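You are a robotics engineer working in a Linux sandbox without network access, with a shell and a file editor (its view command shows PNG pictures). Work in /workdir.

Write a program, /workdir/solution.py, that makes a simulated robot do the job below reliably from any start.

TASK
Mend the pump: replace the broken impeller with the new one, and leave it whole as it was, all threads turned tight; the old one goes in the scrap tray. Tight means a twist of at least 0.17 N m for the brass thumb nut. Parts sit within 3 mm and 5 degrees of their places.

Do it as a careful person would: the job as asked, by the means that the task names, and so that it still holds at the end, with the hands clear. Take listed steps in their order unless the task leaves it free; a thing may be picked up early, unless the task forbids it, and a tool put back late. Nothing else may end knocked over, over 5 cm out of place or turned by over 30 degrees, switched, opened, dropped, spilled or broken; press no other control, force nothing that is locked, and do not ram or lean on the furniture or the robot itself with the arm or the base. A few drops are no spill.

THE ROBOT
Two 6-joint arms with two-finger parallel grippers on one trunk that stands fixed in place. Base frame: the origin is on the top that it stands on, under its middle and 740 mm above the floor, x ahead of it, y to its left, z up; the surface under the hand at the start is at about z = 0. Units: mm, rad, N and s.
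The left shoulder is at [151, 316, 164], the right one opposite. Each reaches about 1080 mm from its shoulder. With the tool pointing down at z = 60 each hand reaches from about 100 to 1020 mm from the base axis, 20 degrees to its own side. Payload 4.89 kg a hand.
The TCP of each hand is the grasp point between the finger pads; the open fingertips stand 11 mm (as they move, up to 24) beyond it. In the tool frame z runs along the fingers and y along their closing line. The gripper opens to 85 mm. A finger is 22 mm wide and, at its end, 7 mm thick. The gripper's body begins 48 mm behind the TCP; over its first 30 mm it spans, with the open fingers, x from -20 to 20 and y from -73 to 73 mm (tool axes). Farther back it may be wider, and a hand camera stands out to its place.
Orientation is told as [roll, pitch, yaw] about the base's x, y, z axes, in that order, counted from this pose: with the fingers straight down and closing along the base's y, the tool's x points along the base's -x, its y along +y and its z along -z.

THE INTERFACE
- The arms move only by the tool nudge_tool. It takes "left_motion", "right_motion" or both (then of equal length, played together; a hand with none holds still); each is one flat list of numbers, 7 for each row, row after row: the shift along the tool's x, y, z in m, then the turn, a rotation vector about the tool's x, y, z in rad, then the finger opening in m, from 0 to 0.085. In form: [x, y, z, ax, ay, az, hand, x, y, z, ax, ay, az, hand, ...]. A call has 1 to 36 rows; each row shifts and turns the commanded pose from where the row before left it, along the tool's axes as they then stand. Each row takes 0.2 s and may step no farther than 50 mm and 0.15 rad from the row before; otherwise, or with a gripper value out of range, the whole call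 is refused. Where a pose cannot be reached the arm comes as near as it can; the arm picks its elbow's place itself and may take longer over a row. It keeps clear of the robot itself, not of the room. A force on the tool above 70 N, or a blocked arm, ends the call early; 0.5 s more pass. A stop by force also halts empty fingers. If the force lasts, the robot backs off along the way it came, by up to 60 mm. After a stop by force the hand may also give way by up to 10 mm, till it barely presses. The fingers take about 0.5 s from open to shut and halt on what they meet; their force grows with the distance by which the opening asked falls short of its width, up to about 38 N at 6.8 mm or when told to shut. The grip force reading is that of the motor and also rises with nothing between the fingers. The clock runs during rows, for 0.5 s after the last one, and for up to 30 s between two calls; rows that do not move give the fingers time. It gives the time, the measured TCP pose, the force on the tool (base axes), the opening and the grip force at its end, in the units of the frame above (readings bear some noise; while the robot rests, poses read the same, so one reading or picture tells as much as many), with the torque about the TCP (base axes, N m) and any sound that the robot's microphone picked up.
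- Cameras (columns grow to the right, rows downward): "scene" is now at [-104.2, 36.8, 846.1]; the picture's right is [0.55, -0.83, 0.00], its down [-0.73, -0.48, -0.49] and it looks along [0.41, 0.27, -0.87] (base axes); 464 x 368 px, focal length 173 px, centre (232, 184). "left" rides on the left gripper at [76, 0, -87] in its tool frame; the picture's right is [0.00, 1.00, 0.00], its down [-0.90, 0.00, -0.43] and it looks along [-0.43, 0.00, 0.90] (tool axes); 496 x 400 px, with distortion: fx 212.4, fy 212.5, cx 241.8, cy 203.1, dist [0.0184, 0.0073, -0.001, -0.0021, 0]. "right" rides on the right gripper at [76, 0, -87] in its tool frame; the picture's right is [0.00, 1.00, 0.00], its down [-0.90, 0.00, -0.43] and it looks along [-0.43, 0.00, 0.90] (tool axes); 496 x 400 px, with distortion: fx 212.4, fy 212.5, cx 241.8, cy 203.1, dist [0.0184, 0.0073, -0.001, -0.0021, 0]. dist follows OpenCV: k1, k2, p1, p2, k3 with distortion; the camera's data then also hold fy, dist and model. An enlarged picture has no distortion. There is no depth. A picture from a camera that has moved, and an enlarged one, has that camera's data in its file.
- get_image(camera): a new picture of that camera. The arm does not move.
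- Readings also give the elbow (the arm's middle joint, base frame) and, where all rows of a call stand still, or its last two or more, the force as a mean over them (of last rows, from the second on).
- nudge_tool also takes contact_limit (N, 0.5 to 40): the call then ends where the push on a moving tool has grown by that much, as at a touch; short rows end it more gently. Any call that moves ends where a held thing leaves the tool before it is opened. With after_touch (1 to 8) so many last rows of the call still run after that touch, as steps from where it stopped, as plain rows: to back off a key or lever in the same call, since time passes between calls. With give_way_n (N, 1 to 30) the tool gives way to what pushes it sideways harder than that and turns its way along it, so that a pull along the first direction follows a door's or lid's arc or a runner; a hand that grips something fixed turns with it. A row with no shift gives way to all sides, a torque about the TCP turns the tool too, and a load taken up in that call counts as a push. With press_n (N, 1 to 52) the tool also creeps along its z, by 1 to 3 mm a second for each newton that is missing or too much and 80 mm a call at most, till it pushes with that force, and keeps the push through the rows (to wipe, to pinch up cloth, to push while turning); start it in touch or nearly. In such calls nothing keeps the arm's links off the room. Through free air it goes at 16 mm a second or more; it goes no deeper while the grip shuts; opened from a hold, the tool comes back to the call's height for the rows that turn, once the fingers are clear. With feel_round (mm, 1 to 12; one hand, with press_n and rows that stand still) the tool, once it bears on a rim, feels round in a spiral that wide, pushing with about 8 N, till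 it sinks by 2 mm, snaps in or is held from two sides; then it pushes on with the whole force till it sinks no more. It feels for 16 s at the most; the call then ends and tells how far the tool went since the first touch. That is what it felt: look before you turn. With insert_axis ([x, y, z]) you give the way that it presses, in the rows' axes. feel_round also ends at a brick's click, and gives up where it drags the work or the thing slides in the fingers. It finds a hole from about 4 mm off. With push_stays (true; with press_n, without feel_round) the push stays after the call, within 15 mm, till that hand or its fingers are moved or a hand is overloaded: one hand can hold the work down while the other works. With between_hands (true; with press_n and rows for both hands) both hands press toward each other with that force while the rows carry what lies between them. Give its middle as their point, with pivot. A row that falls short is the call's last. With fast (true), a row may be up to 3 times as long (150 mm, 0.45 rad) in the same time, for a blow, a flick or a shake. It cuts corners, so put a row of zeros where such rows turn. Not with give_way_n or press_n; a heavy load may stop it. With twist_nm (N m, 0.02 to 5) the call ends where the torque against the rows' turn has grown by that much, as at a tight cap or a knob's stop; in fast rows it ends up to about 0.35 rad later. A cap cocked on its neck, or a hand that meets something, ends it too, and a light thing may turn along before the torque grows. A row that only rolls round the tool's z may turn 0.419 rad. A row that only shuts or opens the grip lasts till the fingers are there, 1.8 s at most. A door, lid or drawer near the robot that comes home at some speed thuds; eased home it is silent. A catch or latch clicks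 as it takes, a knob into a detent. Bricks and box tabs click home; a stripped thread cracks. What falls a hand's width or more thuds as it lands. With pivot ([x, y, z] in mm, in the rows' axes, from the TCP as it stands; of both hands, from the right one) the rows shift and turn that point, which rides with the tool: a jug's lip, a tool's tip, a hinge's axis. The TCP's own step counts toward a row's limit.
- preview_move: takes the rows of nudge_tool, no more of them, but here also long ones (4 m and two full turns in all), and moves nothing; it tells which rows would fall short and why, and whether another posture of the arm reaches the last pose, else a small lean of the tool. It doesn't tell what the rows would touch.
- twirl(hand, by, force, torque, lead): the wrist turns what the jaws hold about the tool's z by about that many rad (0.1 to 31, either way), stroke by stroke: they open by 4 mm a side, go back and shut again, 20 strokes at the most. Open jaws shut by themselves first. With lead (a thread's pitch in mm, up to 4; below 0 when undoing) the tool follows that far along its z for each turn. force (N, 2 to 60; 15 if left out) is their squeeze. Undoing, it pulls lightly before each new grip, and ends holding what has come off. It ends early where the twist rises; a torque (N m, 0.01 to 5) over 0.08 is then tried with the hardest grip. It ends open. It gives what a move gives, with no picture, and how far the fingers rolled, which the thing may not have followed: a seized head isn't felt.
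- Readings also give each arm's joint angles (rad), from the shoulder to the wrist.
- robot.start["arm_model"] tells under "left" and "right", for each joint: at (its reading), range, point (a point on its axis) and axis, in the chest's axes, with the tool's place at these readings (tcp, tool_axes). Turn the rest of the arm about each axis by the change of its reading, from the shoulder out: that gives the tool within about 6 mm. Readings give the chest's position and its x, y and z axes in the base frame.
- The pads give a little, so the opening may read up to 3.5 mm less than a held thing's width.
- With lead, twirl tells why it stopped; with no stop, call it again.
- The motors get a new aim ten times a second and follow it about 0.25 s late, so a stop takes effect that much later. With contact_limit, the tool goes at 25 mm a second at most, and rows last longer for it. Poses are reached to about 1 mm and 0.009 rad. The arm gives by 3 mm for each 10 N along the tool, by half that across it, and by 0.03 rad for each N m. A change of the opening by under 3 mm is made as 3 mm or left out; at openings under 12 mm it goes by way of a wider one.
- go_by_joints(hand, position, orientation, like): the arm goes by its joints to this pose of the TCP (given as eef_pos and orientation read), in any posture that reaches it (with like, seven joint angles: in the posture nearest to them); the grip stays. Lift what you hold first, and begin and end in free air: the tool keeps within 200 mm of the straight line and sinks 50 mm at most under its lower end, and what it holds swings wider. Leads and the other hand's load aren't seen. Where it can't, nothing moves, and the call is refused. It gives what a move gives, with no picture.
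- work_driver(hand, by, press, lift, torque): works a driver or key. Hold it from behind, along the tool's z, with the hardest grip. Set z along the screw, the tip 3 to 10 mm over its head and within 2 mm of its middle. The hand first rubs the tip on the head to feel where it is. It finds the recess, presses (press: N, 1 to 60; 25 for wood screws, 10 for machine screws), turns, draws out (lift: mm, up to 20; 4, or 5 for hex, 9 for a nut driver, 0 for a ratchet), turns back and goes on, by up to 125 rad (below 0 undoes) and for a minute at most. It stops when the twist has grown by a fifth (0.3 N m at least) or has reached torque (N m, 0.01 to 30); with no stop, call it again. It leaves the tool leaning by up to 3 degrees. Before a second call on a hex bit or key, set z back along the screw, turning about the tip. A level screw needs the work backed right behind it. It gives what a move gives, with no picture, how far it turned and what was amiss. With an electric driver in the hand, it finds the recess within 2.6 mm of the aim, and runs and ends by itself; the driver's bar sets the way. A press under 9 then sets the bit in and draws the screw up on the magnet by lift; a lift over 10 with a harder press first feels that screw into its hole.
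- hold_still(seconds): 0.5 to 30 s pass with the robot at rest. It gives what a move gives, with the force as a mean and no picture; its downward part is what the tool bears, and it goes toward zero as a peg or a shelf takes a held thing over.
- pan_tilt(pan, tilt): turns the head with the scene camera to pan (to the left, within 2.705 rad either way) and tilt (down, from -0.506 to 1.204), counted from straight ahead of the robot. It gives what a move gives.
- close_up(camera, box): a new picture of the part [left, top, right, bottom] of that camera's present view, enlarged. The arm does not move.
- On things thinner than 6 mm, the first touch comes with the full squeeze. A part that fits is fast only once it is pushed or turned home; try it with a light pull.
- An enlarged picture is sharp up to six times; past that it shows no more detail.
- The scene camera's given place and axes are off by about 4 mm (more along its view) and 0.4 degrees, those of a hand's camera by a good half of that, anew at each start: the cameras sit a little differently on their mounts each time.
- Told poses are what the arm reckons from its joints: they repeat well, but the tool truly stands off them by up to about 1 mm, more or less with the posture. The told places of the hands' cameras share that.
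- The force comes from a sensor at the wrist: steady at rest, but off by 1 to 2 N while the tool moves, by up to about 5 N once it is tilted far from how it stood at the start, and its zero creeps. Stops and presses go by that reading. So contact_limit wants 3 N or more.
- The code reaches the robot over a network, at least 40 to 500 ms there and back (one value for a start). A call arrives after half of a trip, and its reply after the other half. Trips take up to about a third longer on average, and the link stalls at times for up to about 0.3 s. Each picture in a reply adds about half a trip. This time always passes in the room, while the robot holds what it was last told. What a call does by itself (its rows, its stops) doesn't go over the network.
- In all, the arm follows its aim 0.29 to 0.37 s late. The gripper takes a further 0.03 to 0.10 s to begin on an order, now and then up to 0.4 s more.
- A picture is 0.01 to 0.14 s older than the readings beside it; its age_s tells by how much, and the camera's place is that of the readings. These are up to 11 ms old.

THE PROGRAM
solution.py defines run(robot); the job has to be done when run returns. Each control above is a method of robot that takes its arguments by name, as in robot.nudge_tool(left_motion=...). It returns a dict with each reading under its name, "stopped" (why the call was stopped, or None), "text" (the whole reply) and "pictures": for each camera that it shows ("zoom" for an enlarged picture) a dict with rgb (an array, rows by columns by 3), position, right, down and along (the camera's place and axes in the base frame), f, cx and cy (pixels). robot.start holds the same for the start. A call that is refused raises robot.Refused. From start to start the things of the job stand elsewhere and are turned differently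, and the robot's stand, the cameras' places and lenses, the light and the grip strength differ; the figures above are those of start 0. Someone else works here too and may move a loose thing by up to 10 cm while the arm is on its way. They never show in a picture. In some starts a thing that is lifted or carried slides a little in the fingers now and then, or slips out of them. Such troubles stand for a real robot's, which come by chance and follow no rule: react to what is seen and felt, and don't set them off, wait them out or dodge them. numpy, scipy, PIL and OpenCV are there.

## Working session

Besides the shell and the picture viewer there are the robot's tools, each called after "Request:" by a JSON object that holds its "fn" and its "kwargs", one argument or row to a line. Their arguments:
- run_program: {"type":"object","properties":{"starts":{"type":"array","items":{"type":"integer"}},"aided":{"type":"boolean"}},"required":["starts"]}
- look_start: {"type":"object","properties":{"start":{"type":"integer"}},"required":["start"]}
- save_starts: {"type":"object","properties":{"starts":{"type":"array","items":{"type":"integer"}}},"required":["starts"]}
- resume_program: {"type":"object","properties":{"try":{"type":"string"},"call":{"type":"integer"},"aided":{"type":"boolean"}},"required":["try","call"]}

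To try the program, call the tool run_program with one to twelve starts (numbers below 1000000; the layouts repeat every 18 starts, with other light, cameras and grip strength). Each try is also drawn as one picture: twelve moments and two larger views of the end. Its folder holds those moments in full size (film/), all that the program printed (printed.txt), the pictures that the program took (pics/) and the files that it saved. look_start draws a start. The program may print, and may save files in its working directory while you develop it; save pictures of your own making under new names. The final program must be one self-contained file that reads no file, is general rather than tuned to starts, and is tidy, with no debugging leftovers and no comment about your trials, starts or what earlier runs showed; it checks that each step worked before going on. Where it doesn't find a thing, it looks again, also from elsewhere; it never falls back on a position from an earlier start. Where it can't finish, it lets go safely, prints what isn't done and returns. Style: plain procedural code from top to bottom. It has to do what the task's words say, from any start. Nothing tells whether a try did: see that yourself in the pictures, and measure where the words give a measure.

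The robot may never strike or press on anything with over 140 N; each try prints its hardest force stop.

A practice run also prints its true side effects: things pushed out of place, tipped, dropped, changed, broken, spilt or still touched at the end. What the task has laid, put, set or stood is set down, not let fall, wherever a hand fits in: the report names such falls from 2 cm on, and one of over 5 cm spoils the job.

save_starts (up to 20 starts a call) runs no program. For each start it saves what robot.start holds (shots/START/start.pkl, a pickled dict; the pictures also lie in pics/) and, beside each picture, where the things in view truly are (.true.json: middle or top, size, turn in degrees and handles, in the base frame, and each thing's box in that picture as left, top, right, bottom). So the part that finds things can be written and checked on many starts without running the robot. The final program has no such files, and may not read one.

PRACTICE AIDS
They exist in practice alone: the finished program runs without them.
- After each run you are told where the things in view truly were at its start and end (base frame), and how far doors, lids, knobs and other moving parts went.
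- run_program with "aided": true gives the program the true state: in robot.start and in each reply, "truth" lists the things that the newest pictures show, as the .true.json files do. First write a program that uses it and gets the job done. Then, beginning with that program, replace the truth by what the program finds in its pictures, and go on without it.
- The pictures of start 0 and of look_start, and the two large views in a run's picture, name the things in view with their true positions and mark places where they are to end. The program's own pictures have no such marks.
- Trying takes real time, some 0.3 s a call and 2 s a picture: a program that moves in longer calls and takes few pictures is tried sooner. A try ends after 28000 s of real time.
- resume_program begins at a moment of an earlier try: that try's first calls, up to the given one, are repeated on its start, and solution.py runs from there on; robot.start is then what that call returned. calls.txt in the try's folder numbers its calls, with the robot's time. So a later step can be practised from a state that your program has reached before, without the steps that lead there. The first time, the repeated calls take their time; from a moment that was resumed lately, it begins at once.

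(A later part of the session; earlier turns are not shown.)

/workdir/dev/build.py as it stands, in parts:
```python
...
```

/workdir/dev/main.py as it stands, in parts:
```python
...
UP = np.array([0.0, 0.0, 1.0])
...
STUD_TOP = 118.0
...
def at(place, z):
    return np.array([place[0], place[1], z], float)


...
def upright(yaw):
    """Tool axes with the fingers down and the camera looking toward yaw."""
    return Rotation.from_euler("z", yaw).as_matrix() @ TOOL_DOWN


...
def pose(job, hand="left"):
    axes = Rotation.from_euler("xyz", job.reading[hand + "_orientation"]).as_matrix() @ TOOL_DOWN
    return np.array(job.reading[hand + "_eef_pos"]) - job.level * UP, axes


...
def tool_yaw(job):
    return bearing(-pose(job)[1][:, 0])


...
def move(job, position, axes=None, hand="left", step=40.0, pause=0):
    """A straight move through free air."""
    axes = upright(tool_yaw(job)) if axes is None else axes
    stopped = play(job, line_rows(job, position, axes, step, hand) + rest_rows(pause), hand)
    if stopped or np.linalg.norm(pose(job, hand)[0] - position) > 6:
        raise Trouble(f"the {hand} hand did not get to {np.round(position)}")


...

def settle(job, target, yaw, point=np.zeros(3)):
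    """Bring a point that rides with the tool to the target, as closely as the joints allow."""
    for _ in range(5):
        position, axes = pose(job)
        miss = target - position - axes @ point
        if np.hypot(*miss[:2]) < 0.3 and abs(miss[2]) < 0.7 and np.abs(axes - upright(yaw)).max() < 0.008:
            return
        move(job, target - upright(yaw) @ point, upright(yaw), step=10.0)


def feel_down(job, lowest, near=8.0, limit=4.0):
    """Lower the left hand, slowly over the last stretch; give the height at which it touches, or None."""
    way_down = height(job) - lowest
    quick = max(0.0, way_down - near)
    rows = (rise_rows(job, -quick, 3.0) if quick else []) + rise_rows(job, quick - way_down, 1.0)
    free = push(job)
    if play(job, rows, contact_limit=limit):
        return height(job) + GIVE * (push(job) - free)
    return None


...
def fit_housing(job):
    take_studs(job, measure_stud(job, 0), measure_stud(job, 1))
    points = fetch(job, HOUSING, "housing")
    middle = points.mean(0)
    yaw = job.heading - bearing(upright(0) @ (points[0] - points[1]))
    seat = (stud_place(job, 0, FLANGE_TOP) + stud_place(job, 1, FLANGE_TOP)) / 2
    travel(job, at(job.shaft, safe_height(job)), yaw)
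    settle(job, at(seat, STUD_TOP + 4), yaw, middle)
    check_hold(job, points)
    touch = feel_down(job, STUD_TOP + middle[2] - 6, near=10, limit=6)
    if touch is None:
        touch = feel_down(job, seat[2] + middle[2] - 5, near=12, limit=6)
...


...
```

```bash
    if touch is None or touch - middle[2] > seat[2] + 3:
        raise Trouble("the housing does not go down over the studs")
    set_fingers(job, HOUSING.opening)


def start_nut(job, which):
    """Bring a nut onto the start of a stud's thread."""
    tip = measure_stud(job, which)
    points = fetch(job, NUT, f"nut {which}")
    travel(job, at(tip, safe_height(job)), arm_swing(job, tip) + WRIST_LIMIT)
    settle(job, tip + 3 * UP, tool_yaw(job), points[0])
    check_hold(job, points)
    touch = feel_down(job, THREAD_START + points[0, 2] - 4, near=12)
    if touch is None or touch - points[0, 2] > THREAD_START + 1.5:
        raise Trouble("the nut does not go onto the stud")


def screw_nut_down(job):
    for _ in range(11):
        if play(job, rise_rows(job, -PITCH, 1.0) + roll_rows(STROKE) + rest_rows(1), twist_nm=0.12):
            return
        job.held, job.opening["left"] = None, NUT.opening - 2
        play(job, rest_rows(2) + roll_rows(-STROKE))
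        grip(job, NUT)
    raise Trouble("the nut does not take the thread")


def tighten_nut(job):
    """Turn on slowly until the twist is well over tight, and let go without turning back."""
    set_fingers(job, NUT.opening - 2)
    roll_wrist(job, 2.0)
    settle(job, at(pose(job)[0], EAR_TOP + NUT.grip), tool_yaw(job))
    still = twist(job)
    grip(job, NUT)
    firm = 0
    for _ in range(30):
        play(job, roll_rows(0.12, 0.04) + rest_rows(2))
        firm += twist(job) - still > TIGHT + 0.02
        if twist(job) - still > 1.5 * TIGHT or firm > 2:
            return set_fingers(job, NUT.opening)
    set_fingers(job, NUT.opening)
    raise Trouble("the nut does not get tight")


def fit_nut(job, which):
    keep_trying(job, f"nut {which}", start_nut, which)
    screw_nut_down(job)
    tighten_nut(job)
    foot = measure(job, NUT, stud_place(job, which, EAR_TOP))
    if abs(foot[2] - EAR_TOP) > 1:
        raise Trouble("the nut is not down on the housing")


def let_go(job):
    """Leave nothing in the hands and take both clear of the work."""
    if job.retreat:
        release_motor(job)
    if job.held:
        lay_aside(job, job.held.name)
    travel(job, at(pose(job)[0], 300), tool_yaw(job))


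def new_job(robot):
    job = SimpleNamespace(robot=robot, reading=robot.start, opening={"left": 85, "right": 85}, held=None, retreat=[],
                          level=0.0, lens=np.zeros(7), gains=np.ones(3), lying={},
                          base=at(robot.start["arm_model"]["left"]["point"][0], 0))
    position, axes = pose(job)
    camera = robot.start["pictures"]["left"]
    job.mount = (axes.T @ (camera["position"] - position), axes.T @ frame_of(camera))
    return job


def look_round(job):
    move(job, RIGHT_REST, upright(0), "right")
    find_pump(job)
    take_level(job)
    calibrate(job)
    survey(job)


STEPS = [
    ("find the pump", look_round),
    ("take the first nut off", lambda job: take_nut_off(job, 0)),
    ("take the second nut off", lambda job: take_nut_off(job, 1)),
    ("take the housing off", take_housing_off),
    ("pull the old impeller", pull_old_impeller),
    ("put the old impeller in the tray", scrap_old_impeller),
    ("press the new impeller on", lambda job: keep_trying(job, "new impeller", fit_impeller)),
    ("put the housing back", lambda job: keep_trying(job, "housing", fit_housing)),
    ("screw the first nut tight", lambda job: fit_nut(job, 0)),
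    ("screw the second nut tight", lambda job: fit_nut(job, 1)),
]


def run(robot):
    job = new_job(robot)
    for index, (_, step) in enumerate(STEPS):
        try:
            step(job)
        except (Trouble, robot.Refused) as trouble:
            print(f"Stopped: {trouble}. Not done: {', '.join(name for name, _ in STEPS[index:])}.")
            break
    else:
        print("The pump is mended.")
    try:
        let_go(job)
    except (Trouble, robot.Refused) as trouble:
        print(f"The hands are not clear: {trouble}.")
E
cat > dev/wrap.py <<'E'


# ================= practice-only logging =================
import pickle as _pk, traceback as _tb, inspect as _ins
np.set_printoptions(precision=2, suppress=True, linewidth=250)
_LOG = open("log.txt", "w")
def _log(*a): print(*a, file=_LOG, flush=True)
def _stack(): return ">".join(f.function for f in _ins.stack(0)[::-1] if f.function in globals() and not f.function.startswith("_") and f.function not in ("run", "play", "keep_trying"))
class _Robot:
    def __init__(s, r): s._r = r; s.start = r.start; s.Refused = r.Refused; s.n = _FIRST_CALL; s.seen = {}
    def __getattr__(s, name):
        def call(**k):
            s.n += 1
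            r = getattr(s._r, name)(**k)
            if "left_eef_pos" in r:
                h = "right" if "right_motion" in k else "left"
                t = r["text"].split("\n"); i = [j for j, l in enumerate(t) if l.startswith("head pan")]
                extra = [l for l in (t[i[0] + 1:] if i else []) if l.strip() and "mean force" not in l and not l.startswith("truth")]
                opts = {a: b for a, b in k.items() if "motion" not in a}
                _log(f"#{s.n} t={r['t']} {_stack()} {h[0]} n={len(k.get(h + '_motion', [])) // 7} {opts or ''} p={r[h + '_eef_pos']} o={r[h + '_orientation']} F={r.get(h + '_mean force', r[h + '_contact_force'])} Tz={r[h + '_wrist_torque'][2]} op={r[h + '_opening']} j6={r[h + '_joint angles'][6]} {('STOP ' + str(r['stopped'])[:110]) if r['stopped'] else ''} {str(extra)[:200] if extra else ''}")
            else:
                _log(f"#{s.n} {_stack()} {name}")
            count = {}
            for t in r.get("truth", []):
                if "centre" not in t: continue
                key = t["name"]; val = (tuple(t["centre"]), t["yaw"], t.get("tilt"))
                count.setdefault(key, []).append(val)
            for key, vals in count.items():
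                if any(v not in s.seen.get(key, []) for v in vals): _log("        TRUE", key, vals); s.seen[key] = vals
            return r
        return call
def _spy(name):
    f = globals()[name]
    def g(*a, **k):
        out = f(*a, **k)
        _log("      =", name, [x.name for x in a if hasattr(x, "circles")], out)
        return out
    globals()[name] = g
for _n in _SPY: _spy(_n)
_real_run, _real_new = run, new_job
def _stepper(i, name, f):
    def g(job):
        if i < _FROM: return
        if i >= _UNTIL: raise Trouble("practice end")
        _pk.dump({k: v for k, v in vars(job).items() if k not in ("robot", "reading")}, open(f"job{i}.pkl", "wb"))
        _log(f"==== step {i} {name} after call {job.robot.n}; level {job.level:.2f} lens {job.lens * [1, 1, 1, 1e3, 1e3, 1e3, 1e3]} shaft {getattr(job, 'shaft', None)} heading {getattr(job, 'heading', 0):.4f}", {k: v[0] for k, v in job.lying.items()})
        try: f(job)
        except Exception:
            _log(_tb.format_exc()); raise
    return g
STEPS[:] = [(n, _stepper(i, n, f)) for i, (n, f) in enumerate(STEPS)]
def new_job(robot):
    if _STATE is None: return _real_new(robot)
    import base64, zlib
    state = _pk.loads(zlib.decompress(base64.b64decode(_STATE)))
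    robot.start = {**robot.start, "pictures": {"left": state.pop("_pic")}}
    job = SimpleNamespace(robot=robot, reading=robot.start, **state)
    if job.held: job.held = [p for p in (NUT, HOUSING, IMPELLER, OLD_IMPELLER) if p.name == job.held.name][0]
    if not hasattr(job, "map") or job.map is None: job.map = grid(job._mapc, 330, 3.0)
    return job
def run(robot):
    _real_run(_Robot(robot))
E
cat > dev/build.py <<'E'
"""build.py [until] [try step] : main.py + practice logging -> solution.py"""
import sys,pickle,base64,zlib,re,json,numpy as np
until=int(sys.argv[1]) if len(sys.argv)>1 else 99
state,frm,first=None,0,0
if len(sys.argv)>3:
    d='/workdir/runs/'+sys.argv[2]; frm=int(sys.argv[3])
    st=pickle.load(open(f'{d}/job{frm}.pkl','rb'))
    st['_mapc']=st['map'][110,110].copy(); st['map']=None
    pic=pickle.load(open('/workdir/shots/%d/start.pkl'%(int(d.split('start')[-1])%18),'rb'))['pictures']['left']
    try:
        j=json.load(open(f'{d}/pics/000_left.json')); pic.update({k:j[k] for k in('f','fy','cx','cy','dist')})
    except Exception as e: pass
    pic['rgb']=np.zeros_like(pic['rgb']); st['_pic']=pic
    state=base64.b64encode(zlib.compress(pickle.dumps(st))).decode()
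    first=int(re.search(rf'==== step {frm} .* after call (\d+)',open(f'{d}/log.txt').read()).group(1))
    print('resume at call',first)
main=open('/workdir/dev/main.py').read()
spy=[n for n in 'locate fit_edge measure measure_stud feel_down spot_pump spot_part spot_tray free_spot find_board held_points clear_yaw ears_of'.split()+open('/workdir/dev/spy.txt').read().split() if f'def {n}(' in main]
open('/workdir/solution.py','w').write(main+f'\n_UNTIL={until}\n_FROM={frm}\n_FIRST_CALL={first}\n_SPY={spy}\n_STATE={state!r}\n'+open('/workdir/dev/wrap.py').read())
E
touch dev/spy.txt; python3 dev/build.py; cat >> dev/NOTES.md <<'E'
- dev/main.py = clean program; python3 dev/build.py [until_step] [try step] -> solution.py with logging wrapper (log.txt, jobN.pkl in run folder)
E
python3 - <<'E'
import sys; sys.path.insert(0,'/workdir/dev')
import main as m, pickle, numpy as np, time
from types import SimpleNamespace as NS
np.set_printoptions(precision=1,suppress=True)
for s in range(18):
    st=pickle.load(open(f'/workdir/shots/{s}/start.pkl','rb'))
    job=m.new_job(NS(start=st)); b,a=m.find_board(job)
    out=[s,b,round(a,2)]
    try:
        L=pickle.load(open(f'/workdir/runs/014_start{s}/log.pkl','rb')); pic=L[0]['pic']
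        t=time.time(); f=m.spot_pump(pic,b); out+=[f,round(time.time()-t,1)]
        view=m.top_view(pic,m.grid(b,300,3.0)); g=m.BOARD_COLOUR/np.median(view[m.is_green(view)],axis=0); job.gains=g/g.mean(); job.shaft=f[0]
        pic=m.corrected(job,pic)
        out+=[m.spot_part(job,pic,m.IMPELLER,job.shaft),m.spot_tray(job,pic,job.shaft)]
    except FileNotFoundError: pass
    print(*out)
E
```

```text
0 [333.8 223.8  11. ] 0.79 (array([352.8, 228.8,   0. ]), np.float64(0.7330382858376184)) 0.5 [array([243.8, 102.8,  11. ])] [562.8 367.8  15. ]
1 [343.8 236.3  11. ] 0.79 (array([351.8, 228.3,   0. ]), np.float64(0.7853981633974482)) 0.4 [array([466.8, 211.3,  11. ])] [562.3 367.8  15. ]
2 [338.8 246.2  11. ] 0.79 (array([348.8, 230.2,   0. ]), np.float64(0.7853981633974482)) 0.4 [array([235.8,  24.2,  11. ])] [559.2 370.7  15. ]
3 [327.5 307.5  11. ] 0.79 (array([348.5, 298.5,   0. ]), np.float64(0.7853981633974482)) 0.4 [array([223.5, 199.5,  11. ])] [557. 438.  15.]
4 [308.4 269.   11. ] 0.79
5 [337.5 240.   11. ] 0.79 (array([349.5, 228. ,   0. ]), np.float64(0.7853981633974482)) 0.4 [array([292.5, 100. ,  11. ])] [561.  368.5  15. ]
6 [348.7 251.   11. ] 0.78 (array([349.7, 233. ,   0. ]), np.float64(0.7853981633974482)) 0.4 [array([411.7, 133. ,  11. ])] [559.2 375.5  15. ]
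7 [331.2 238.7  11. ] 0.79
8 [331.2 243.7  11. ] 0.79
9 [337.5 292.5  11. ] 0.79
10 [337.5 232.5  11. ] 0.79 (array([348.5, 230.5,   0. ]), np.float64(0.7853981633974482)) 0.4 [array([289.5,  63.5,  11. ])] [560. 372.  15.]
11 [326.2 238.8  11. ] 0.79
12 [326.3 243.7  11. ] 0.79 (array([348.3, 226.7,   0. ]), np.float64(0.7853981633974482)) 0.4 [array([332.3,  33.7,  11. ])] [556.8 365.2  15. ]
13 [327.2 252.9  11. ] 0.79 (array([350.2, 228.9,   0. ]), np.float64(0.7853981633974482)) 0.4 [array([334.2,  34.9,  11. ])] [560.2 368.9  15. ]
14 [350. 240.  11.] 0.79
15 [337.5 295.   11. ] 0.79 (array([350.5, 302. ,   0. ]), np.float64(0.7853981633974482)) 0.4 [array([254.5, 229. ,  11. ])] [563.5 444.   15. ]
16 [325.  247.5  11. ] 0.79 (array([347. , 226.5,   0. ]), np.float64(0.7853981633974482)) 0.4 [array([322. ,  31.5,  11. ])] [555.  365.5  15. ]
17 [312.5 280.   11. ] 0.79 (array([314.5, 264. ,   0. ]), np.float64(0.7853981633974482)) 0.4 [array([233.5, 158. ,  11. ])] [524.  404.5  15. ]
```

Request:
{"fn": "run_program", "kwargs": {
  "starts": [0,17],
  "aided": true
}}

```text
start 0: the program crashed; ended at 234 s after 116 calls; force stops 0; side effects: pump nut1 is still touched; picture: runs/016_start0/film.png
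truly, at the start (base frame, mm): pump housing middle [343.0, 241.0, 105.0], turned -135.0 degrees; new impeller middle [239.0, 102.0, 24.0], turned 151.0 degrees; brass thumb nut middle [388.0, 268.0, 116.0], turned -135.0 degrees; brass thumb nut middle [315.0, 195.0, 116.0], turned -135.0 degrees; pump scrap top [562.0, 371.0, 15.0], turned -135.0 degrees; drain pump motor middle [350.0, 230.0, 65.0], turned -135.0 degrees; green work board middle [343.0, 237.0, 9.0], turned -135.0 degrees; scrap tray middle [562.0, 371.0, 22.0], turned -135.0 degrees
truly, at the end (base frame, mm): pump housing middle [343.0, 241.0, 105.0], turned -135.0 degrees; new impeller middle [239.0, 102.0, 24.0], turned 151.0 degrees; brass thumb nut middle [314.0, 87.0, 20.0], turned -174.0 degrees; brass thumb nut middle [166.0, 138.0, 151.0], turned -111.0 degrees; broken impeller middle [350.0, 231.0, 87.0], turned -135.0 degrees; pump scrap top [562.0, 371.0, 15.0], turned -135.0 degrees; drain pump motor middle [350.0, 231.0, 65.0], turned -135.0 degrees; green work board middle [343.0, 237.0, 9.0], turned -135.0 degrees; yellow t-shirt middle [-162.0, -115.0, 26.0], its own corners (two of the hem, then the upper outer ends) [[-155.0, -133.0, 1.0], [-138.0, -68.0, 1.0], [-127.0, -27.0, 5.0], [-166.0, -214.0, 1.0]], the middle of its top edge [-81.0, -34.0, 1.0], 24% lying open
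Traceback (most recent call last):
  File "solution.py", line 1009, in run
    _real_run(_Robot(robot))
    ~~~~~~~~~^^^^^^^^^^^^^^^
  File "solution.py", line 932, in run
    step(job)
    ~~~~^^^^^
  File "solution.py", line 994, in g
    try: f(job)
         ~^^^^^
  File "solution.py", line 917, in <lambda>
    ("take the second nut off", lambda job: take_nut_off(job, 1)),
                                            ~~~~~~~~~~~~^^^^^^^^
  File "solution.py", line 724, in take_nut_off
    lay_aside(job, f"nut {which}")
    ~~~~~~~~~^^^^^^^^^^^^^^^^^^^^^
  File "solution.py", line 599, in lay_aside
    if put_down(job, spot, yaw):
       ~~~~~~~~^^^^^^^^^^^^^^^^
  File "solution.py", line 584, in put_down
    travel(job, at(spot, rest + 40), yaw)
    ~~~~~~^^^^^^^^^^^^^^^^^^^^^^^^^^^^^^^
  File "solution.py", line 184, in travel
    move(job, at(position, over), upright(swing + wrist))
    ~~~~^^^^^^^^^^^^^^^^^^^^^^^^^^^^^^^^^^^^^^^^^^^^^^^^^
  File "solution.py", line 156, in move
    stopped = play(job, line_rows(job, position, axes, step, hand) + rest_rows(pause), hand)
  File "solution.py", line 144, in play
    job.reading = job.robot.nudge_tool(**{hand + "_motion": np.ravel(motion).tolist()}, **limits)
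                  ~~~~~~~~~~~~~~~~~~~~^^^^^^^^^^^^^^^^^^^^^^^^^^^^^^^^^^^^^^^^^^^^^^^^^^^^^^^^^^^
  File "solution.py", line 973, in call
    key = t["name"]; val = (tuple(t["centre"]), t["yaw"], t.get("tilt"))
                                                ~^^^^^^^
KeyError: 'yaw'

start 17: the program crashed; ended at 247 s after 109 calls; force stops 0; side effects: pump nut1 is still touched; picture: runs/016_start17/film.png
truly, at the start (base frame, mm): pump housing middle [307.0, 276.0, 105.0], turned -135.0 degrees; new impeller middle [234.0, 159.0, 24.0], turned 138.0 degrees; brass thumb nut middle [353.0, 303.0, 116.0], turned -135.0 degrees; brass thumb nut middle [280.0, 231.0, 116.0], turned -135.0 degrees; pump scrap top [527.0, 407.0, 15.0], turned -135.0 degrees; scrap tray middle [527.0, 407.0, 22.0], turned -135.0 degrees; drain pump motor middle [315.0, 265.0, 65.0], turned -135.0 degrees
truly, at the end (base frame, mm): pump housing middle [307.0, 276.0, 105.0], turned -135.0 degrees; new impeller middle [234.0, 159.0, 24.0], turned 138.0 degrees; brass thumb nut middle [245.0, 81.0, 20.0], turned -77.0 degrees; brass thumb nut middle [159.0, 133.0, 152.0], turned -77.0 degrees; broken impeller middle [314.0, 265.0, 87.0], turned -135.0 degrees; pump scrap top [527.0, 407.0, 15.0], turned -135.0 degrees; drain pump motor middle [314.0, 265.0, 65.0], turned -135.0 degrees; green work board middle [307.0, 272.0, 9.0], turned -135.0 degrees; yellow t-shirt middle [-197.0, -80.0, 26.0], its own corners (two of the hem, then the upper outer ends) [[-190.0, -98.0, 1.0], [-173.0, -33.0, 1.0], [-163.0, 8.0, 5.0], [-202.0, -178.0, 1.0]], the middle of its top edge [-116.0, 2.0, 1.0], 24% lying open
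Traceback (most recent call last):
  File "solution.py", line 1009, in run
    _real_run(_Robot(robot))
    ~~~~~~~~~^^^^^^^^^^^^^^^
  File "solution.py", line 932, in run
    step(job)
    ~~~~^^^^^
  File "solution.py", line 994, in g
    try: f(job)
         ~^^^^^
  File "solution.py", line 917, in <lambda>
    ("take the second nut off", lambda job: take_nut_off(job, 1)),
                                            ~~~~~~~~~~~~^^^^^^^^
  File "solution.py", line 724, in take_nut_off
    lay_aside(job, f"nut {which}")
    ~~~~~~~~~^^^^^^^^^^^^^^^^^^^^^
  File "solution.py", line 599, in lay_aside
    if put_down(job, spot, yaw):
       ~~~~~~~~^^^^^^^^^^^^^^^^
  File "solution.py", line 584, in put_down
    travel(job, at(spot, rest + 40), yaw)
    ~~~~~~^^^^^^^^^^^^^^^^^^^^^^^^^^^^^^^
  File "solution.py", line 184, in travel
    move(job, at(position, over), upright(swing + wrist))
    ~~~~^^^^^^^^^^^^^^^^^^^^^^^^^^^^^^^^^^^^^^^^^^^^^^^^^
  File "solution.py", line 156, in move
    stopped = play(job, line_rows(job, position, axes, step, hand) + rest_rows(pause), hand)
  File "solution.py", line 144, in play
    job.reading = job.robot.nudge_tool(**{hand + "_motion": np.ravel(motion).tolist()}, **limits)
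                  ~~~~~~~~~~~~~~~~~~~~^^^^^^^^^^^^^^^^^^^^^^^^^^^^^^^^^^^^^^^^^^^^^^^^^^^^^^^^^^^
  File "solution.py", line 973, in call
    key = t["name"]; val = (tuple(t["centre"]), t["yaw"], t.get("tilt"))
                                                ~^^^^^^^
KeyError: 'yaw'
```

```bash
cd /workdir; wc -l dev/main.py; sed -i 's/t\["yaw"\], t.get/t.get("yaw"), t.get/' dev/wrap.py; cut -c1-260 runs/016_start0/log.txt | head -150
```

```text
941 dev/main.py
==== step 0 find the pump after call 0; level 0.00 lens [0. 0. 0. 0. 0. 0. 0.] shaft None heading 0.0000 {}
#1 t=2.3 look_round>move r n=8  p=[379.3, -260.3, 320.2] o=[0.005, 0.0, 0.0] F=[0.1, -0.4, -0.3] Tz=0.0 op=85.2 j6=0.075  
        TRUE pump housing [((343.0, 241.0, 105.0), -135.0, 0)]
        TRUE new impeller [((239.0, 102.0, 24.0), 151.0, 0)]
        TRUE brass thumb nut [((388.0, 268.0, 116.0), -135.0, 0), ((315.0, 195.0, 116.0), -135.0, 0)]
        TRUE scrap tray [((562.0, 371.0, 22.0), -135.0, 0)]
      = find_board [] (array([333.75, 223.75,  11.  ]), np.float64(0.7853981633974483))
#2 t=4.0 look_round>find_pump>travel>roll_wrist l n=5  p=[452.8, 587.3, 306.9] o=[0.005, -0.002, 1.724] F=[0.4, 0.5, 1.1] Tz=0.0 op=85.2 j6=1.004  
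#3 t=7.0 look_round>find_pump>travel>move l n=11  p=[331.9, 224.0, 300.3] o=[-0.002, 0.002, 0.782] F=[0.2, -0.3, 1.5] Tz=0.0 op=85.2 j6=0.993  
        TRUE drain pump motor [((350.0, 230.0, 65.0), -135.0, 0)]
        TRUE green work board [((343.0, 237.0, 9.0), -135.0, 0)]
#4 look_round>find_pump>picture get_image
        TRUE broken impeller [((350.0, 230.0, 87.0), -135.0, 0)]
      = spot_pump [] (array([349.75, 233.75,   0.  ]), np.float64(0.7853981633974482))
#5 t=9.5 look_round>take_level>set_fingers l n=3  p=[332.1, 224.1, 300.3] o=[-0.004, 0.002, 0.782] F=[0.0, -0.41, 1.57] Tz=0.01 op=0.0 j6=0.993  
#6 t=11.1 look_round>take_level>travel>move l n=4  p=[387.9, 272.8, 175.3] o=[0.0, 0.002, 0.784] F=[0.0, -0.5, 1.5] Tz=0.02 op=0.0 j6=0.822  
#7 t=12.0 look_round>take_level>travel>move l n=1  p=[388.4, 271.7, 169.0] o=[-0.002, -0.002, 0.784] F=[-0.4, -0.8, 1.2] Tz=0.02 op=0.0 j6=0.827  
#8 t=15.6 look_round>take_level>feel_down l n=21 {'contact_limit': 4.0} p=[388.5, 271.4, 148.3] o=[-0.002, -0.002, 0.784] F=[0.1, -1.0, 1.8] Tz=0.01 op=0.0 j6=0.827 STOP stopped in row 14 (left hand): the force on the tool changed by as much as was asked; the 
      = feel_down [] 148.48000000000002
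#9 t=17.6 look_round>take_level>set_fingers l n=3  p=[388.4, 271.3, 148.3] o=[-0.002, -0.002, 0.784] F=[0.25, -1.17, 0.81] Tz=0.0 op=84.8 j6=0.827  
        TRUE pump housing [((343.0, 241.0, 104.0), -135.0, 0)]
#10 t=18.5 look_round>calibrate>travel>move l n=1  p=[388.7, 271.5, 175.6] o=[-0.002, -0.002, 0.784] F=[-0.2, 0.2, -0.2] Tz=-0.02 op=84.8 j6=0.827  
#11 t=20.0 look_round>calibrate>travel>roll_wrist l n=4  p=[388.6, 271.4, 175.5] o=[0.0, -0.007, 2.363] F=[-0.3, 0.3, 0.7] Tz=0.0 op=84.8 j6=2.41  
#12 t=21.5 look_round>calibrate>travel>move l n=4  p=[348.9, 234.0, 184.6] o=[0.0, 0.0, 2.227] F=[0.19, -0.77, 0.91] Tz=0.01 op=84.8 j6=2.398  
#13 look_round>calibrate>close_up close_up
      = fit_edge [] (array([385.42, 270.8 , 108.  ]), np.float64(0.8777777777777778))
      = locate ['nut'] [385.42 270.8  108.  ]
      = fit_edge [] (array([310.26, 196.02, 108.  ]), np.float64(0.9555555555555556))
      = locate ['nut'] [310.26 196.02 108.  ]
      = fit_edge [] (array([345.91, 231.62,  74.  ]), np.float64(1.0))
      = locate ['housing'] [345.91 231.62  74.  ]
#14 t=23.3 look_round>calibrate>travel>roll_wrist l n=4  p=[349.0, 233.9, 184.5] o=[-0.005, -0.005, 0.623] F=[0.1, 0.0, 2.0] Tz=0.01 op=84.8 j6=0.794  
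#15 t=24.7 look_round>calibrate>travel>move l n=3  p=[350.6, 233.5, 185.5] o=[0.003, 0.003, 0.636] F=[-0.38, 0.27, 1.19] Tz=0.02 op=84.8 j6=0.806  
#16 look_round>calibrate>close_up close_up
      = fit_edge [] (array([389.5 , 273.39, 108.  ]), np.float64(1.0))
      = locate ['nut'] [389.5  273.39 108.  ]
      = fit_edge [] (array([314.18, 198.62, 108.  ]), np.float64(1.0))
      = locate ['nut'] [314.18 198.62 108.  ]
      = fit_edge [] (array([350.12, 234.23,  74.  ]), np.float64(1.0))
      = locate ['housing'] [350.12 234.23  74.  ]
#17 t=26.4 look_round>calibrate>travel>roll_wrist l n=4  p=[350.5, 233.4, 185.4] o=[-0.002, 0.003, -0.979] F=[-0.3, -0.1, 0.5] Tz=0.01 op=84.8 j6=-0.805  
#18 t=27.7 look_round>calibrate>travel>move l n=3  p=[349.1, 233.9, 185.4] o=[-0.002, -0.004, -0.967] F=[-0.11, -0.06, -0.05] Tz=0.01 op=84.8 j6=-0.799  
#19 look_round>calibrate>close_up close_up
      = fit_edge [] (array([391.93, 269.21, 108.  ]), np.float64(0.9))
      = locate ['nut'] [391.93 269.21 108.  ]
      = fit_edge [] (array([316.68, 194.14, 108.  ]), np.float64(0.9333333333333333))
      = locate ['nut'] [316.68 194.14 108.  ]
      = fit_edge [] (array([352.68, 229.75,  74.  ]), np.float64(0.9888888888888889))
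      = locate ['housing'] [352.68 229.75  74.  ]
#20 t=29.5 look_round>calibrate>travel>roll_wrist l n=4  p=[349.2, 233.8, 184.2] o=[0.002, -0.003, -2.571] F=[0.0, -0.7, 0.9] Tz=0.01 op=84.8 j6=-2.403  
#21 t=30.8 look_round>calibrate>travel>move l n=3  p=[349.6, 234.3, 185.4] o=[0.002, 0.003, -2.567] F=[-0.26, -0.25, 0.9] Tz=0.0 op=84.8 j6=-2.396  
#22 look_round>calibrate>close_up close_up
      = fit_edge [] (array([387.81, 266.99, 108.  ]), np.float64(1.0))
      = locate ['nut'] [387.81 266.99 108.  ]
      = fit_edge [] (array([312.29, 192.01, 108.  ]), np.float64(1.0))
      = locate ['nut'] [312.29 192.01 108.  ]
      = fit_edge [] (array([348.14, 227.61,  74.  ]), np.float64(1.0))
      = locate ['housing'] [348.14 227.61  74.  ]
#23 t=32.3 look_round>calibrate>travel>roll_wrist l n=3  p=[349.5, 234.4, 185.3] o=[0.0, 0.0, -1.588] F=[-0.2, -0.3, 0.7] Tz=0.01 op=84.8 j6=-1.419  
#24 t=34.0 look_round>calibrate>travel>move l n=5  p=[337.6, 174.5, 270.0] o=[0.002, 0.0, -1.777] F=[-0.65, -0.47, 0.97] Tz=0.0 op=84.8 j6=-1.422  
#25 look_round>calibrate>close_up close_up
      = fit_edge [] (array([390.16, 268.23, 108.  ]), np.float64(0.9))
      = locate ['nut'] [390.16 268.23 108.  ]
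      = fit_edge [] (array([315.93, 194.57, 108.  ]), np.float64(0.9111111111111111))
      = locate ['nut'] [315.93 194.57 108.  ]
      = fit_edge [] (array([351.39, 229.55,  74.  ]), np.float64(0.9222222222222223))
      = locate ['housing'] [351.39 229.55  74.  ]
#26 t=36.4 look_round>calibrate>travel>roll_wrist l n=7  p=[337.6, 174.6, 269.8] o=[0.002, 0.0, 1.052] F=[0.4, 0.1, 1.0] Tz=0.0 op=84.8 j6=1.405  
#27 t=38.3 look_round>calibrate>travel>move l n=6  p=[358.2, 292.7, 270.2] o=[-0.002, -0.002, 1.424] F=[-0.29, 0.63, 0.8] Tz=0.01 op=84.8 j6=1.403  
#28 look_round>calibrate>close_up close_up
      = fit_edge [] (array([386.38, 270.75, 108.  ]), np.float64(0.8444444444444444))
      = locate ['nut'] [386.38 270.75 108.  ]
      = fit_edge [] (array([312.23, 197.15, 108.  ]), np.float64(0.9444444444444444))
      = locate ['nut'] [312.23 197.15 108.  ]
      = fit_edge [] (array([347.47, 232.24,  74.  ]), np.float64(0.8888888888888888))
      = locate ['housing'] [347.47 232.24  74.  ]
#29 t=39.8 look_round>survey>travel>roll_wrist l n=2  p=[358.2, 292.6, 270.1] o=[-0.002, 0.0, 0.864] F=[-0.1, 0.0, 1.0] Tz=0.01 op=84.8 j6=0.841  
#30 t=41.1 look_round>survey>travel>move l n=3  p=[385.0, 266.6, 289.4] o=[0.0, -0.002, 0.791] F=[0.1, 0.2, 0.0] Tz=0.02 op=84.8 j6=0.852  
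#31 look_round>survey>picture get_image
      = spot_part ['new impeller'] []
      = spot_tray [] [561.33 370.99  15.  ]
#32 t=43.5 look_round>survey>travel>roll_wrist l n=7  p=[384.9, 266.6, 290.2] o=[0.0, -0.001, -2.105] F=[0.2, -0.2, 0.9] Tz=0.0 op=84.8 j6=-2.047  
#33 t=45.1 look_round>survey>travel>move l n=4  p=[314.6, 195.3, 289.1] o=[0.0, 0.005, -2.353] F=[0.8, 0.4, 0.6] Tz=0.0 op=84.8 j6=-2.03  
#34 look_round>survey>picture get_image
      = spot_part ['new impeller'] [array([238.33, 102.99,  11.  ])]
      = spot_tray [] None
==== step 1 take the first nut off after call 34; level -0.12 lens [-2.49 -1.45  4.14  4.08  2.47 -1.4  -2.24] shaft [349.33 230.99   0.  ] heading 0.7841 {'tray': array([561.33, 370.99,  15.  ]), 'new impeller': array([238.33, 102.99,  11.  ])}
#35 t=47.7 take_nut_off>unscrew_nut>measure>travel>move l n=8  p=[387.5, 269.6, 179.8] o=[-0.007, 0.0, -1.623] F=[0.57, -0.12, 1.13] Tz=0.01 op=84.8 j6=-1.573  
#36 take_nut_off>unscrew_nut>measure>look_at>close_up close_up
      = fit_edge [] (array([387.59, 269.03, 108.  ]), np.float64(0.8888888888888888))
      = locate ['nut'] [387.59 269.03 108.  ]
#37 t=50.2 take_nut_off>unscrew_nut>measure>travel>roll_wrist l n=8  p=[387.4, 269.7, 179.6] o=[0.005, 0.002, 1.527] F=[0.7, -0.9, 1.8] Tz=0.01 op=84.8 j6=1.576  
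#38 t=51.5 take_nut_off>unscrew_nut>measure>travel>move l n=3  p=[387.7, 268.8, 180.7] o=[-0.002, -0.003, 1.517] F=[0.18, -0.41, 0.6] Tz=0.01 op=84.8 j6=1.571  
#39 take_nut_off>unscrew_nut>measure>look_at>close_up close_up
      = fit_edge [] (array([387.32, 268.78, 108.  ]), np.float64(0.9444444444444444))
      = locate ['nut'] [387.32 268.78 108.  ]
      = measure ['nut'] [387.45 268.91 107.77]
#40 t=54.7 take_nut_off>unscrew_nut>travel>roll_wrist l n=11  p=[387.9, 268.6, 180.4] o=[0.002, 0.005, -2.958] F=[0.1, -0.6, 0.6] Tz=0.0 op=37.9 j6=-2.906  
#41 t=55.6 take_nut_off>unscrew_nut>travel>move l n=1  p=[387.0, 268.9, 175.2] o=[-0.003, -0.005, -2.946] F=[0.3, -0.8, 1.6] Tz=0.01 op=37.9 j6=-2.894  
#42 t=56.6 take_nut_off>unscrew_nut>travel>move l n=1  p=[387.7, 269.2, 162.2] o=[0.002, 0.005, -2.955] F=[0.8, -0.3, 1.2] Tz=0.01 op=37.9 j6=-2.904  
#43 t=57.9 take_nut_off>unscrew_nut>settle>move l n=3  p=[387.3, 268.3, 136.7] o=[0.002, 0.002, -2.955] F=[0.0, -0.7, 0.6] Tz=0.02 op=37.9 j6=-2.902  
#44 t=58.8 take_nut_off>unscrew_nut>settle>move l n=1  p=[387.4, 269.3, 137.2] o=[-0.007, 0.0, -2.955] F=[0.1, -0.8, 0.1] Tz=0.01 op=37.9 j6=-2.901  
#45 t=59.7 take_nut_off>unscrew_nut>settle>move l n=1  p=[388.0, 268.4, 137.0] o=[0.005, -0.005, -2.955] F=[0.1, -0.6, 0.2] Tz=0.0 op=37.9 j6=-2.906  
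#46 t=60.6 take_nut_off>unscrew_nut>settle>move l n=1  p=[387.2, 269.4, 137.0] o=[0.002, 0.003, -2.955] F=[0.5, -0.6, 1.3] Tz=0.0 op=37.9 j6=-2.906  
#47 t=61.5 take_nut_off>unscrew_nut>settle>move l n=1  p=[387.3, 269.4, 137.0] o=[0.002, 0.003, -2.955] F=[0.6, -0.6, 1.2] Tz=0.0 op=37.9 j6=-2.906  
#48 t=63.0 take_nut_off>unscrew_nut>grip>set_fingers l n=3  p=[387.5, 268.4, 137.5] o=[-0.002, 0.0, -2.957] F=[0.13, -1.3, 1.43] Tz=-0.07 op=24.8 j6=-2.901  
        TRUE pump housing [((343.0, 241.0, 105.0), -135.0, 0)]
#49 t=67.0 take_nut_off>unscrew_nut l n=16  p=[387.6, 268.5, 138.4] o=[0.0, 0.002, 2.848] F=[-0.25, -0.17, 3.74] Tz=-0.02 op=24.8 j6=2.902  
        TRUE brass thumb nut [((388.0, 268.0, 117.0), -162.0, 0), ((315.0, 195.0, 116.0), -135.0, 0)]
#50 t=71.3 take_nut_off>unscrew_nut l n=17  p=[387.5, 268.8, 137.1] o=[-0.003, -0.005, -2.958] F=[0.8, -0.7, 0.6] Tz=0.0 op=35.5 j6=-2.904  
#51 t=72.8 take_nut_off>unscrew_nut>grip>set_fingers l n=3  p=[387.5, 268.6, 137.2] o=[-0.002, -0.005, -2.957] F=[0.46, -1.2, 1.3] Tz=-0.01 op=24.8 j6=-2.904  
#52 t=76.8 take_nut_off>unscrew_nut l n=16  p=[387.6, 268.6, 138.3] o=[-0.002, -0.004, 2.85] F=[-1.4, -0.04, 3.85] Tz=-0.02 op=24.8 j6=2.906  
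        TRUE brass thumb nut [((388.0, 268.0, 118.0), 171.0, 0), ((315.0, 195.0, 116.0), -135.0, 0)]
#53 t=81.5 take_nut_off>unscrew_nut l n=17  p=[387.4, 268.9, 138.0] o=[-0.003, -0.005, -2.957] F=[-0.2, -0.5, 1.2] Tz=0.0 op=36.8 j6=-2.902  
#54 t=83.0 take_nut_off>unscrew_nut>grip>set_fingers l n=3  p=[387.3, 268.8, 138.2] o=[-0.002, -0.005, -2.957] F=[0.71, -1.44, 2.02] Tz=-0.02 op=24.4 j6=-2.904  
#55 t=86.9 take_nut_off>unscrew_nut l n=16  p=[387.2, 268.9, 139.0] o=[0.0, -0.005, 2.852] F=[-0.43, -0.08, 3.7] Tz=-0.03 op=24.4 j6=2.904  
        TRUE brass thumb nut [((388.0, 268.0, 119.0), 145.0, 0), ((315.0, 195.0, 116.0), -135.0, 0)]
#56 t=91.3 take_nut_off>unscrew_nut l n=17  p=[387.3, 268.6, 138.7] o=[-0.003, -0.002, -2.958] F=[0.4, -0.5, 0.3] Tz=0.0 op=36.4 j6=-2.902  
#57 t=92.8 take_nut_off>unscrew_nut>grip>set_fingers l n=3  p=[387.3, 268.8, 138.7] o=[-0.003, -0.002, -2.957] F=[0.21, 0.03, 0.6] Tz=0.0 op=24.0 j6=-2.902  
#58 t=96.7 take_nut_off>unscrew_nut l n=16  p=[387.4, 268.7, 139.6] o=[-0.002, -0.002, 2.853] F=[-0.7, -0.18, 3.63] Tz=-0.03 op=24.0 j6=2.908  
        TRUE brass thumb nut [((388.0, 268.0, 120.0), 118.0, 0), ((315.0, 195.0, 116.0), -135.0, 0)]
#59 t=101.0 take_nut_off>unscrew_nut l n=17  p=[387.5, 268.5, 140.1] o=[-0.004, -0.003, -2.959] F=[0.2, -0.4, 1.2] Tz=0.0 op=36.4 j6=-2.902  
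#60 t=102.6 take_nut_off>unscrew_nut>grip>set_fingers l n=3  p=[387.4, 268.7, 140.1] o=[-0.005, -0.003, -2.957] F=[-0.01, -0.27, 1.03] Tz=0.0 op=24.4 j6=-2.901  
        TRUE brass thumb nut [((388.0, 268.0, 120.0), 117.0, 0), ((315.0, 195.0, 116.0), -135.0, 0)]
#61 t=106.5 take_nut_off>unscrew_nut l n=16  p=[387.3, 268.6, 140.9] o=[-0.004, 0.0, 2.852] F=[-0.6, 0.27, 3.68] Tz=-0.03 op=24.4 j6=2.908  
        TRUE brass thumb nut [((388.0, 268.0, 121.0), 90.0, 0), ((315.0, 195.0, 116.0), -135.0, 0)]
#62 t=111.2 take_nut_off>unscrew_nut l n=17  p=[387.4, 268.4, 140.6] o=[-0.003, -0.002, -2.956] F=[0.4, 0.6, 1.0] Tz=0.02 op=36.4 j6=-2.902  
#63 t=112.7 take_nut_off>unscrew_nut>grip>set_fingers l n=3  p=[387.4, 268.6, 140.7] o=[-0.003, 0.0, -2.955] F=[0.22, 0.26, 1.64] Tz=0.03 op=24.4 j6=-2.901  
#64 t=116.7 take_nut_off>unscrew_nut l n=16  p=[387.4, 268.8, 141.5] o=[0.0, 0.0, 2.852] F=[-0.69, -0.09, 3.63] Tz=-0.02 op=24.4 j6=2.904  
        TRUE brass thumb nut [((388.0, 268.0, 122.0), 62.0, 0), ((315.0, 195.0, 116.0), -135.0, 0)]
#65 t=121.0 take_nut_off>unscrew_nut l n=17  p=[387.3, 268.6, 141.5] o=[-0.007, -0.002, -2.958] F=[0.4, -0.1, 1.3] Tz=0.0 op=36.4 j6=-2.901  
#66 t=122.5 take_nut_off>unscrew_nut>grip>set_fingers l n=3  p=[387.3, 268.8, 141.6] o=[-0.002, 0.002, -2.957] F=[0.23, 0.04, 1.34] Tz=0.01 op=24.8 j6=-2.902  
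#67 t=126.4 take_nut_off>unscrew_nut l n=16  p=[387.2, 268.9, 142.3] o=[0.0, -0.005, 2.845] F=[0.17, -0.72, 1.02] Tz=0.02 op=24.8 j6=2.897  
        TRUE brass thumb nut [((388.0, 268.0, 123.0), 34.0, 0), ((315.0, 195.0, 116.0), -135.0, 0)]
#68 t=128.1 take_nut_off>unscrew_nut l n=5  p=[387.3, 268.8, 146.5] o=[0.0, -0.005, 2.843] F=[0.25, -0.49, 0.4] Tz=-0.01 op=24.8 j6=2.897  
        TRUE brass thumb nut [((388.0, 268.0, 126.0), 34.0, 0), ((315.0, 195.0, 116.0), -135.0, 0)]
#69 t=129.8 take_nut_off>unscrew_nut>lift l n=5 {'contact_limit': 7} p=[387.7, 269.2, 156.3] o=[0.0, -0.005, 2.843] F=[0.6, -0.1, 0.2] Tz=-0.02 op=24.8 j6=2.896  
        TRUE brass thumb nut [((388.0, 269.0, 137.0), 34.0, 0), ((315.0, 195.0, 116.0), -135.0, 0)]
#70 t=130.7 take_nut_off>unscrew_nut>lift>move l n=1  p=[387.3, 268.9, 171.1] o=[-0.001, 0.005, 2.843] F=[0.2, 0.2, 0.3] Tz=-0.02 op=24.8 j6=2.896  
        TRUE brass thumb nut [((388.0, 269.0, 151.0), 34.0, 0), ((315.0, 195.0, 116.0), -135.0, 0)]
      = free_spot ['nut'] [313.33  86.99  11.  ]
      = clear_yaw ['nut'] 5.496461189025439
#71 t=133.1 take_nut_off>lay_aside>put_down>travel>roll_wrist l n=8  p=[387.2, 268.8, 171.2] o=[0.0, 0.0, -0.237] F=[-0.1, -0.7, 0.0] Tz=0.01 op=24.8 j6=-0.185  
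        TRUE brass thumb nut [((388.0, 268.0, 151.0), -143.0, 0), ((315.0, 195.0, 116.0), -135.0, 0)]
#72 t=134.8 take_nut_off>lay_aside>put_down>travel>move l n=5  p=[313.0, 86.7, 170.7] o=[0.004, -0.003, -0.794] F=[0.3, 0.3, 0.3] Tz=0.01 op=24.8 j6=-0.197  
        TRUE brass thumb nut [((313.0, 86.0, 151.0), -174.0, 1), ((315.0, 195.0, 116.0), -135.0, 0)]
#73 t=136.1 take_nut_off>lay_aside>put_down>travel>move l n=3  p=[312.8, 87.5, 80.7] o=[0.002, -0.002, -0.783] F=[0.1, 0.8, 0.0] Tz=0.01 op=24.8 j6=-0.188  
        TRUE brass thumb nut [((314.0, 87.0, 61.0), -174.0, 0), ((315.0, 195.0, 116.0), -135.0, 0)]
#74 t=141.4 take_nut_off>lay_aside>put_down>feel_down l n=27 {'contact_limit': 4.0} p=[313.1, 87.3, 39.6] o=[0.002, -0.002, -0.783] F=[0.0, 0.1, 1.1] Tz=0.02 op=24.8 j6=-0.188 STOP stopped in row 24 (left hand): the force on the tool changed by as much as was 
        TRUE brass thumb nut [((314.0, 87.0, 20.0), -174.0, 0), ((315.0, 195.0, 116.0), -135.0, 0)]
```

```bash
cd /workdir; grep -v "TRUE\|fit_edge" runs/016_start17/log.txt | cut -c1-230 | sed -n '28,75p' | grep -v "unscrew_nut l n=1[67]\|set_fingers"; python3 - <<'E'
import re
s=open('/workdir/dev/main.py').read()
old=s[s.index('def settle('):s.index('def feel_down(')]
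new='''def settle(job, target, yaw, point=np.zeros(3), within=0.6):
    """Bring a point that rides with the tool to the target, as closely as the joints allow."""
    for _ in range(10):
        position, axes = pose(job)
        miss = target - position - axes @ point
        straight = np.abs(axes - upright(yaw)).max() < 0.009
        if straight and np.hypot(*miss[:2]) < within and abs(miss[2]) < 0.8:
            return
        if straight and np.linalg.norm(miss) < 2:
            move(job, position + 0.7 * miss, axes)
        else:
            move(job, target - upright(yaw) @ point, upright(yaw), step=10.0)


'''
s=s.replace(old,new)
s=s.replace("settle(job, tip + 3 * UP, tool_yaw(job), points[0])","settle(job, tip + 3 * UP, tool_yaw(job), points[0], within=0.3)")
s=s.replace("settle(job, at(seat, STUD_TOP + 4), yaw, middle)","settle(job, at(seat, STUD_TOP + 4), yaw, middle, within=0.4)")
open('/workdir/dev/main.py','w').write(s)
E
python3 dev/build.py
```

```text
#18 t=30.1 look_round>calibrate>travel>move l n=3  p=[313.4, 267.4, 185.8] o=[0.005, -0.004, -0.873] F=[-0.43, 0.17, 0.0] Tz=0.03 op=85.3 j6=-0.799  
#19 look_round>calibrate>close_up close_up
      = locate ['nut'] [354.47 303.36 108.  ]
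      = locate ['nut'] [280.56 229.04 108.  ]
      = locate ['housing'] [315.8 264.3  74. ]
#20 t=32.2 look_round>calibrate>travel>roll_wrist l n=4  p=[313.5, 267.3, 185.7] o=[0.002, -0.002, -2.478] F=[0.1, 0.7, 0.2] Tz=0.0 op=85.3 j6=-2.409  
#21 t=33.7 look_round>calibrate>travel>move l n=3  p=[313.6, 267.3, 185.7] o=[0.002, -0.002, -2.477] F=[-0.05, 0.67, 0.24] Tz=0.01 op=85.3 j6=-2.407  
#22 look_round>calibrate>close_up close_up
      = locate ['nut'] [351.97 302.52 108.  ]
      = locate ['nut'] [278.05 228.1  108.  ]
      = locate ['housing'] [313.06 263.44  74.  ]
#23 t=35.5 look_round>calibrate>travel>roll_wrist l n=3  p=[313.0, 267.2, 185.7] o=[0.003, 0.004, -1.447] F=[-0.1, 0.9, 0.2] Tz=-0.01 op=85.3 j6=-1.37  
#24 t=37.5 look_round>calibrate>travel>move l n=5  p=[307.3, 207.5, 269.9] o=[0.0, -0.004, -1.673] F=[-0.3, -0.66, -0.02] Tz=-0.01 op=85.3 j6=-1.389  
#25 look_round>calibrate>close_up close_up
      = locate ['nut'] [353.01 302.92 108.  ]
      = locate ['nut'] [279.84 229.49 108.  ]
      = locate ['housing'] [314.67 264.25  74.  ]
#26 t=40.1 look_round>calibrate>travel>roll_wrist l n=7  p=[307.3, 207.2, 270.6] o=[-0.003, 0.0, 1.073] F=[-0.3, -0.2, -1.0] Tz=0.02 op=85.3 j6=1.361  
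#27 t=42.2 look_round>calibrate>travel>move l n=6  p=[315.8, 326.4, 269.9] o=[0.0, -0.002, 1.531] F=[0.44, 0.63, 0.04] Tz=-0.01 op=85.3 j6=1.367  
#28 look_round>calibrate>close_up close_up
      = locate ['nut'] [351.27 304.5  108.  ]
      = locate ['nut'] [278.16 231.1  108.  ]
      = locate ['housing'] [312.88 266.14  74.  ]
#29 t=44.0 look_round>survey>travel>roll_wrist l n=2  p=[315.8, 326.3, 269.8] o=[-0.001, -0.002, 0.89] F=[0.3, 0.1, -0.3] Tz=0.0 op=85.3 j6=0.728  
#30 t=45.4 look_round>survey>travel>move l n=3  p=[349.9, 301.3, 290.6] o=[0.0, 0.007, 0.791] F=[-0.6, -0.6, -0.4] Tz=0.0 op=85.3 j6=0.733  
#31 look_round>survey>picture get_image
      = spot_part ['new impeller'] [array([233.81, 159.17,  11.  ])]
      = spot_tray [] [526.31 407.67  15.  ]
#32 t=48.2 look_round>survey>travel>roll_wrist l n=7  p=[350.0, 301.2, 290.9] o=[-0.005, -0.004, -2.067] F=[-0.8, 0.3, 0.1] Tz=0.02 op=85.3 j6=-2.121  
#33 t=49.9 look_round>survey>travel>move l n=4  p=[278.3, 229.5, 289.8] o=[0.005, 0.001, -2.349] F=[-0.2, 0.8, -0.6] Tz=0.01 op=85.3 j6=-2.114  
#34 look_round>survey>picture get_image
      = spot_part ['new impeller'] [array([233.81, 159.17,  11.  ])]
      = spot_tray [] None
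==== step 1 take the first nut off after call 34; level 0.36 lens [ -0.98  -1.08   4.32   1.7    0.12   0.71 -12.96] shaft [313.81 265.17   0.  ] heading 0.7874 {'new impeller': array([233.81, 159.17,  11.  ]), 'tray': array([526.
#35 t=51.8 take_nut_off>unscrew_nut>measure>travel>roll_wrist l n=2  p=[278.3, 229.6, 289.7] o=[0.005, 0.002, -1.807] F=[-0.2, 0.0, 0.1] Tz=0.01 op=85.3 j6=-1.571  
#36 t=53.9 take_nut_off>unscrew_nut>measure>travel>move l n=6  p=[351.7, 303.3, 180.4] o=[-0.005, 0.0, -1.515] F=[0.71, 0.52, -0.28] Tz=0.0 op=85.3 j6=-1.576  
#37 take_nut_off>unscrew_nut>measure>look_at>close_up close_up
      = locate ['nut'] [351.83 303.44 108.  ]
#38 t=56.7 take_nut_off>unscrew_nut>measure>travel>roll_wrist l n=8  p=[351.5, 303.3, 180.2] o=[0.002, 0.002, 1.634] F=[0.8, -0.3, -0.4] Tz=0.01 op=85.3 j6=1.574  
#39 t=58.2 take_nut_off>unscrew_nut>measure>travel>move l n=3  p=[351.5, 303.3, 180.2] o=[0.002, 0.002, 1.632] F=[0.48, -0.35, -0.4] Tz=0.01 op=85.3 j6=1.571  
#40 take_nut_off>unscrew_nut>measure>look_at>close_up close_up
      = locate ['nut'] [351.87 303.01 108.  ]
      = measure ['nut'] [351.85 303.23 107.6 ]
#41 t=61.6 take_nut_off>unscrew_nut>travel>roll_wrist l n=11  p=[352.3, 303.1, 180.7] o=[-0.003, 0.0, -2.842] F=[0.1, -0.4, 0.9] Tz=0.0 op=38.1 j6=-2.899  
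#42 t=62.8 take_nut_off>unscrew_nut>travel>move l n=1  p=[351.3, 302.8, 175.8] o=[-0.004, 0.0, -2.84] F=[-0.3, 0.5, 0.4] Tz=0.01 op=38.1 j6=-2.897  
#43 t=63.8 take_nut_off>unscrew_nut>travel>move l n=1  p=[352.4, 304.1, 162.6] o=[0.005, -0.002, -2.84] F=[-0.2, 0.3, 0.6] Tz=0.03 op=38.1 j6=-2.908  
#44 t=65.3 take_nut_off>unscrew_nut>settle>move l n=3  p=[351.9, 302.7, 136.8] o=[-0.004, 0.0, -2.841] F=[0.3, -0.1, 1.1] Tz=0.01 op=38.1 j6=-2.897  
#45 t=66.4 take_nut_off>unscrew_nut>settle>move l n=1  p=[352.0, 303.0, 137.9] o=[0.005, 0.0, -2.841] F=[0.9, 0.4, -0.1] Tz=0.01 op=38.1 j6=-2.904  
```

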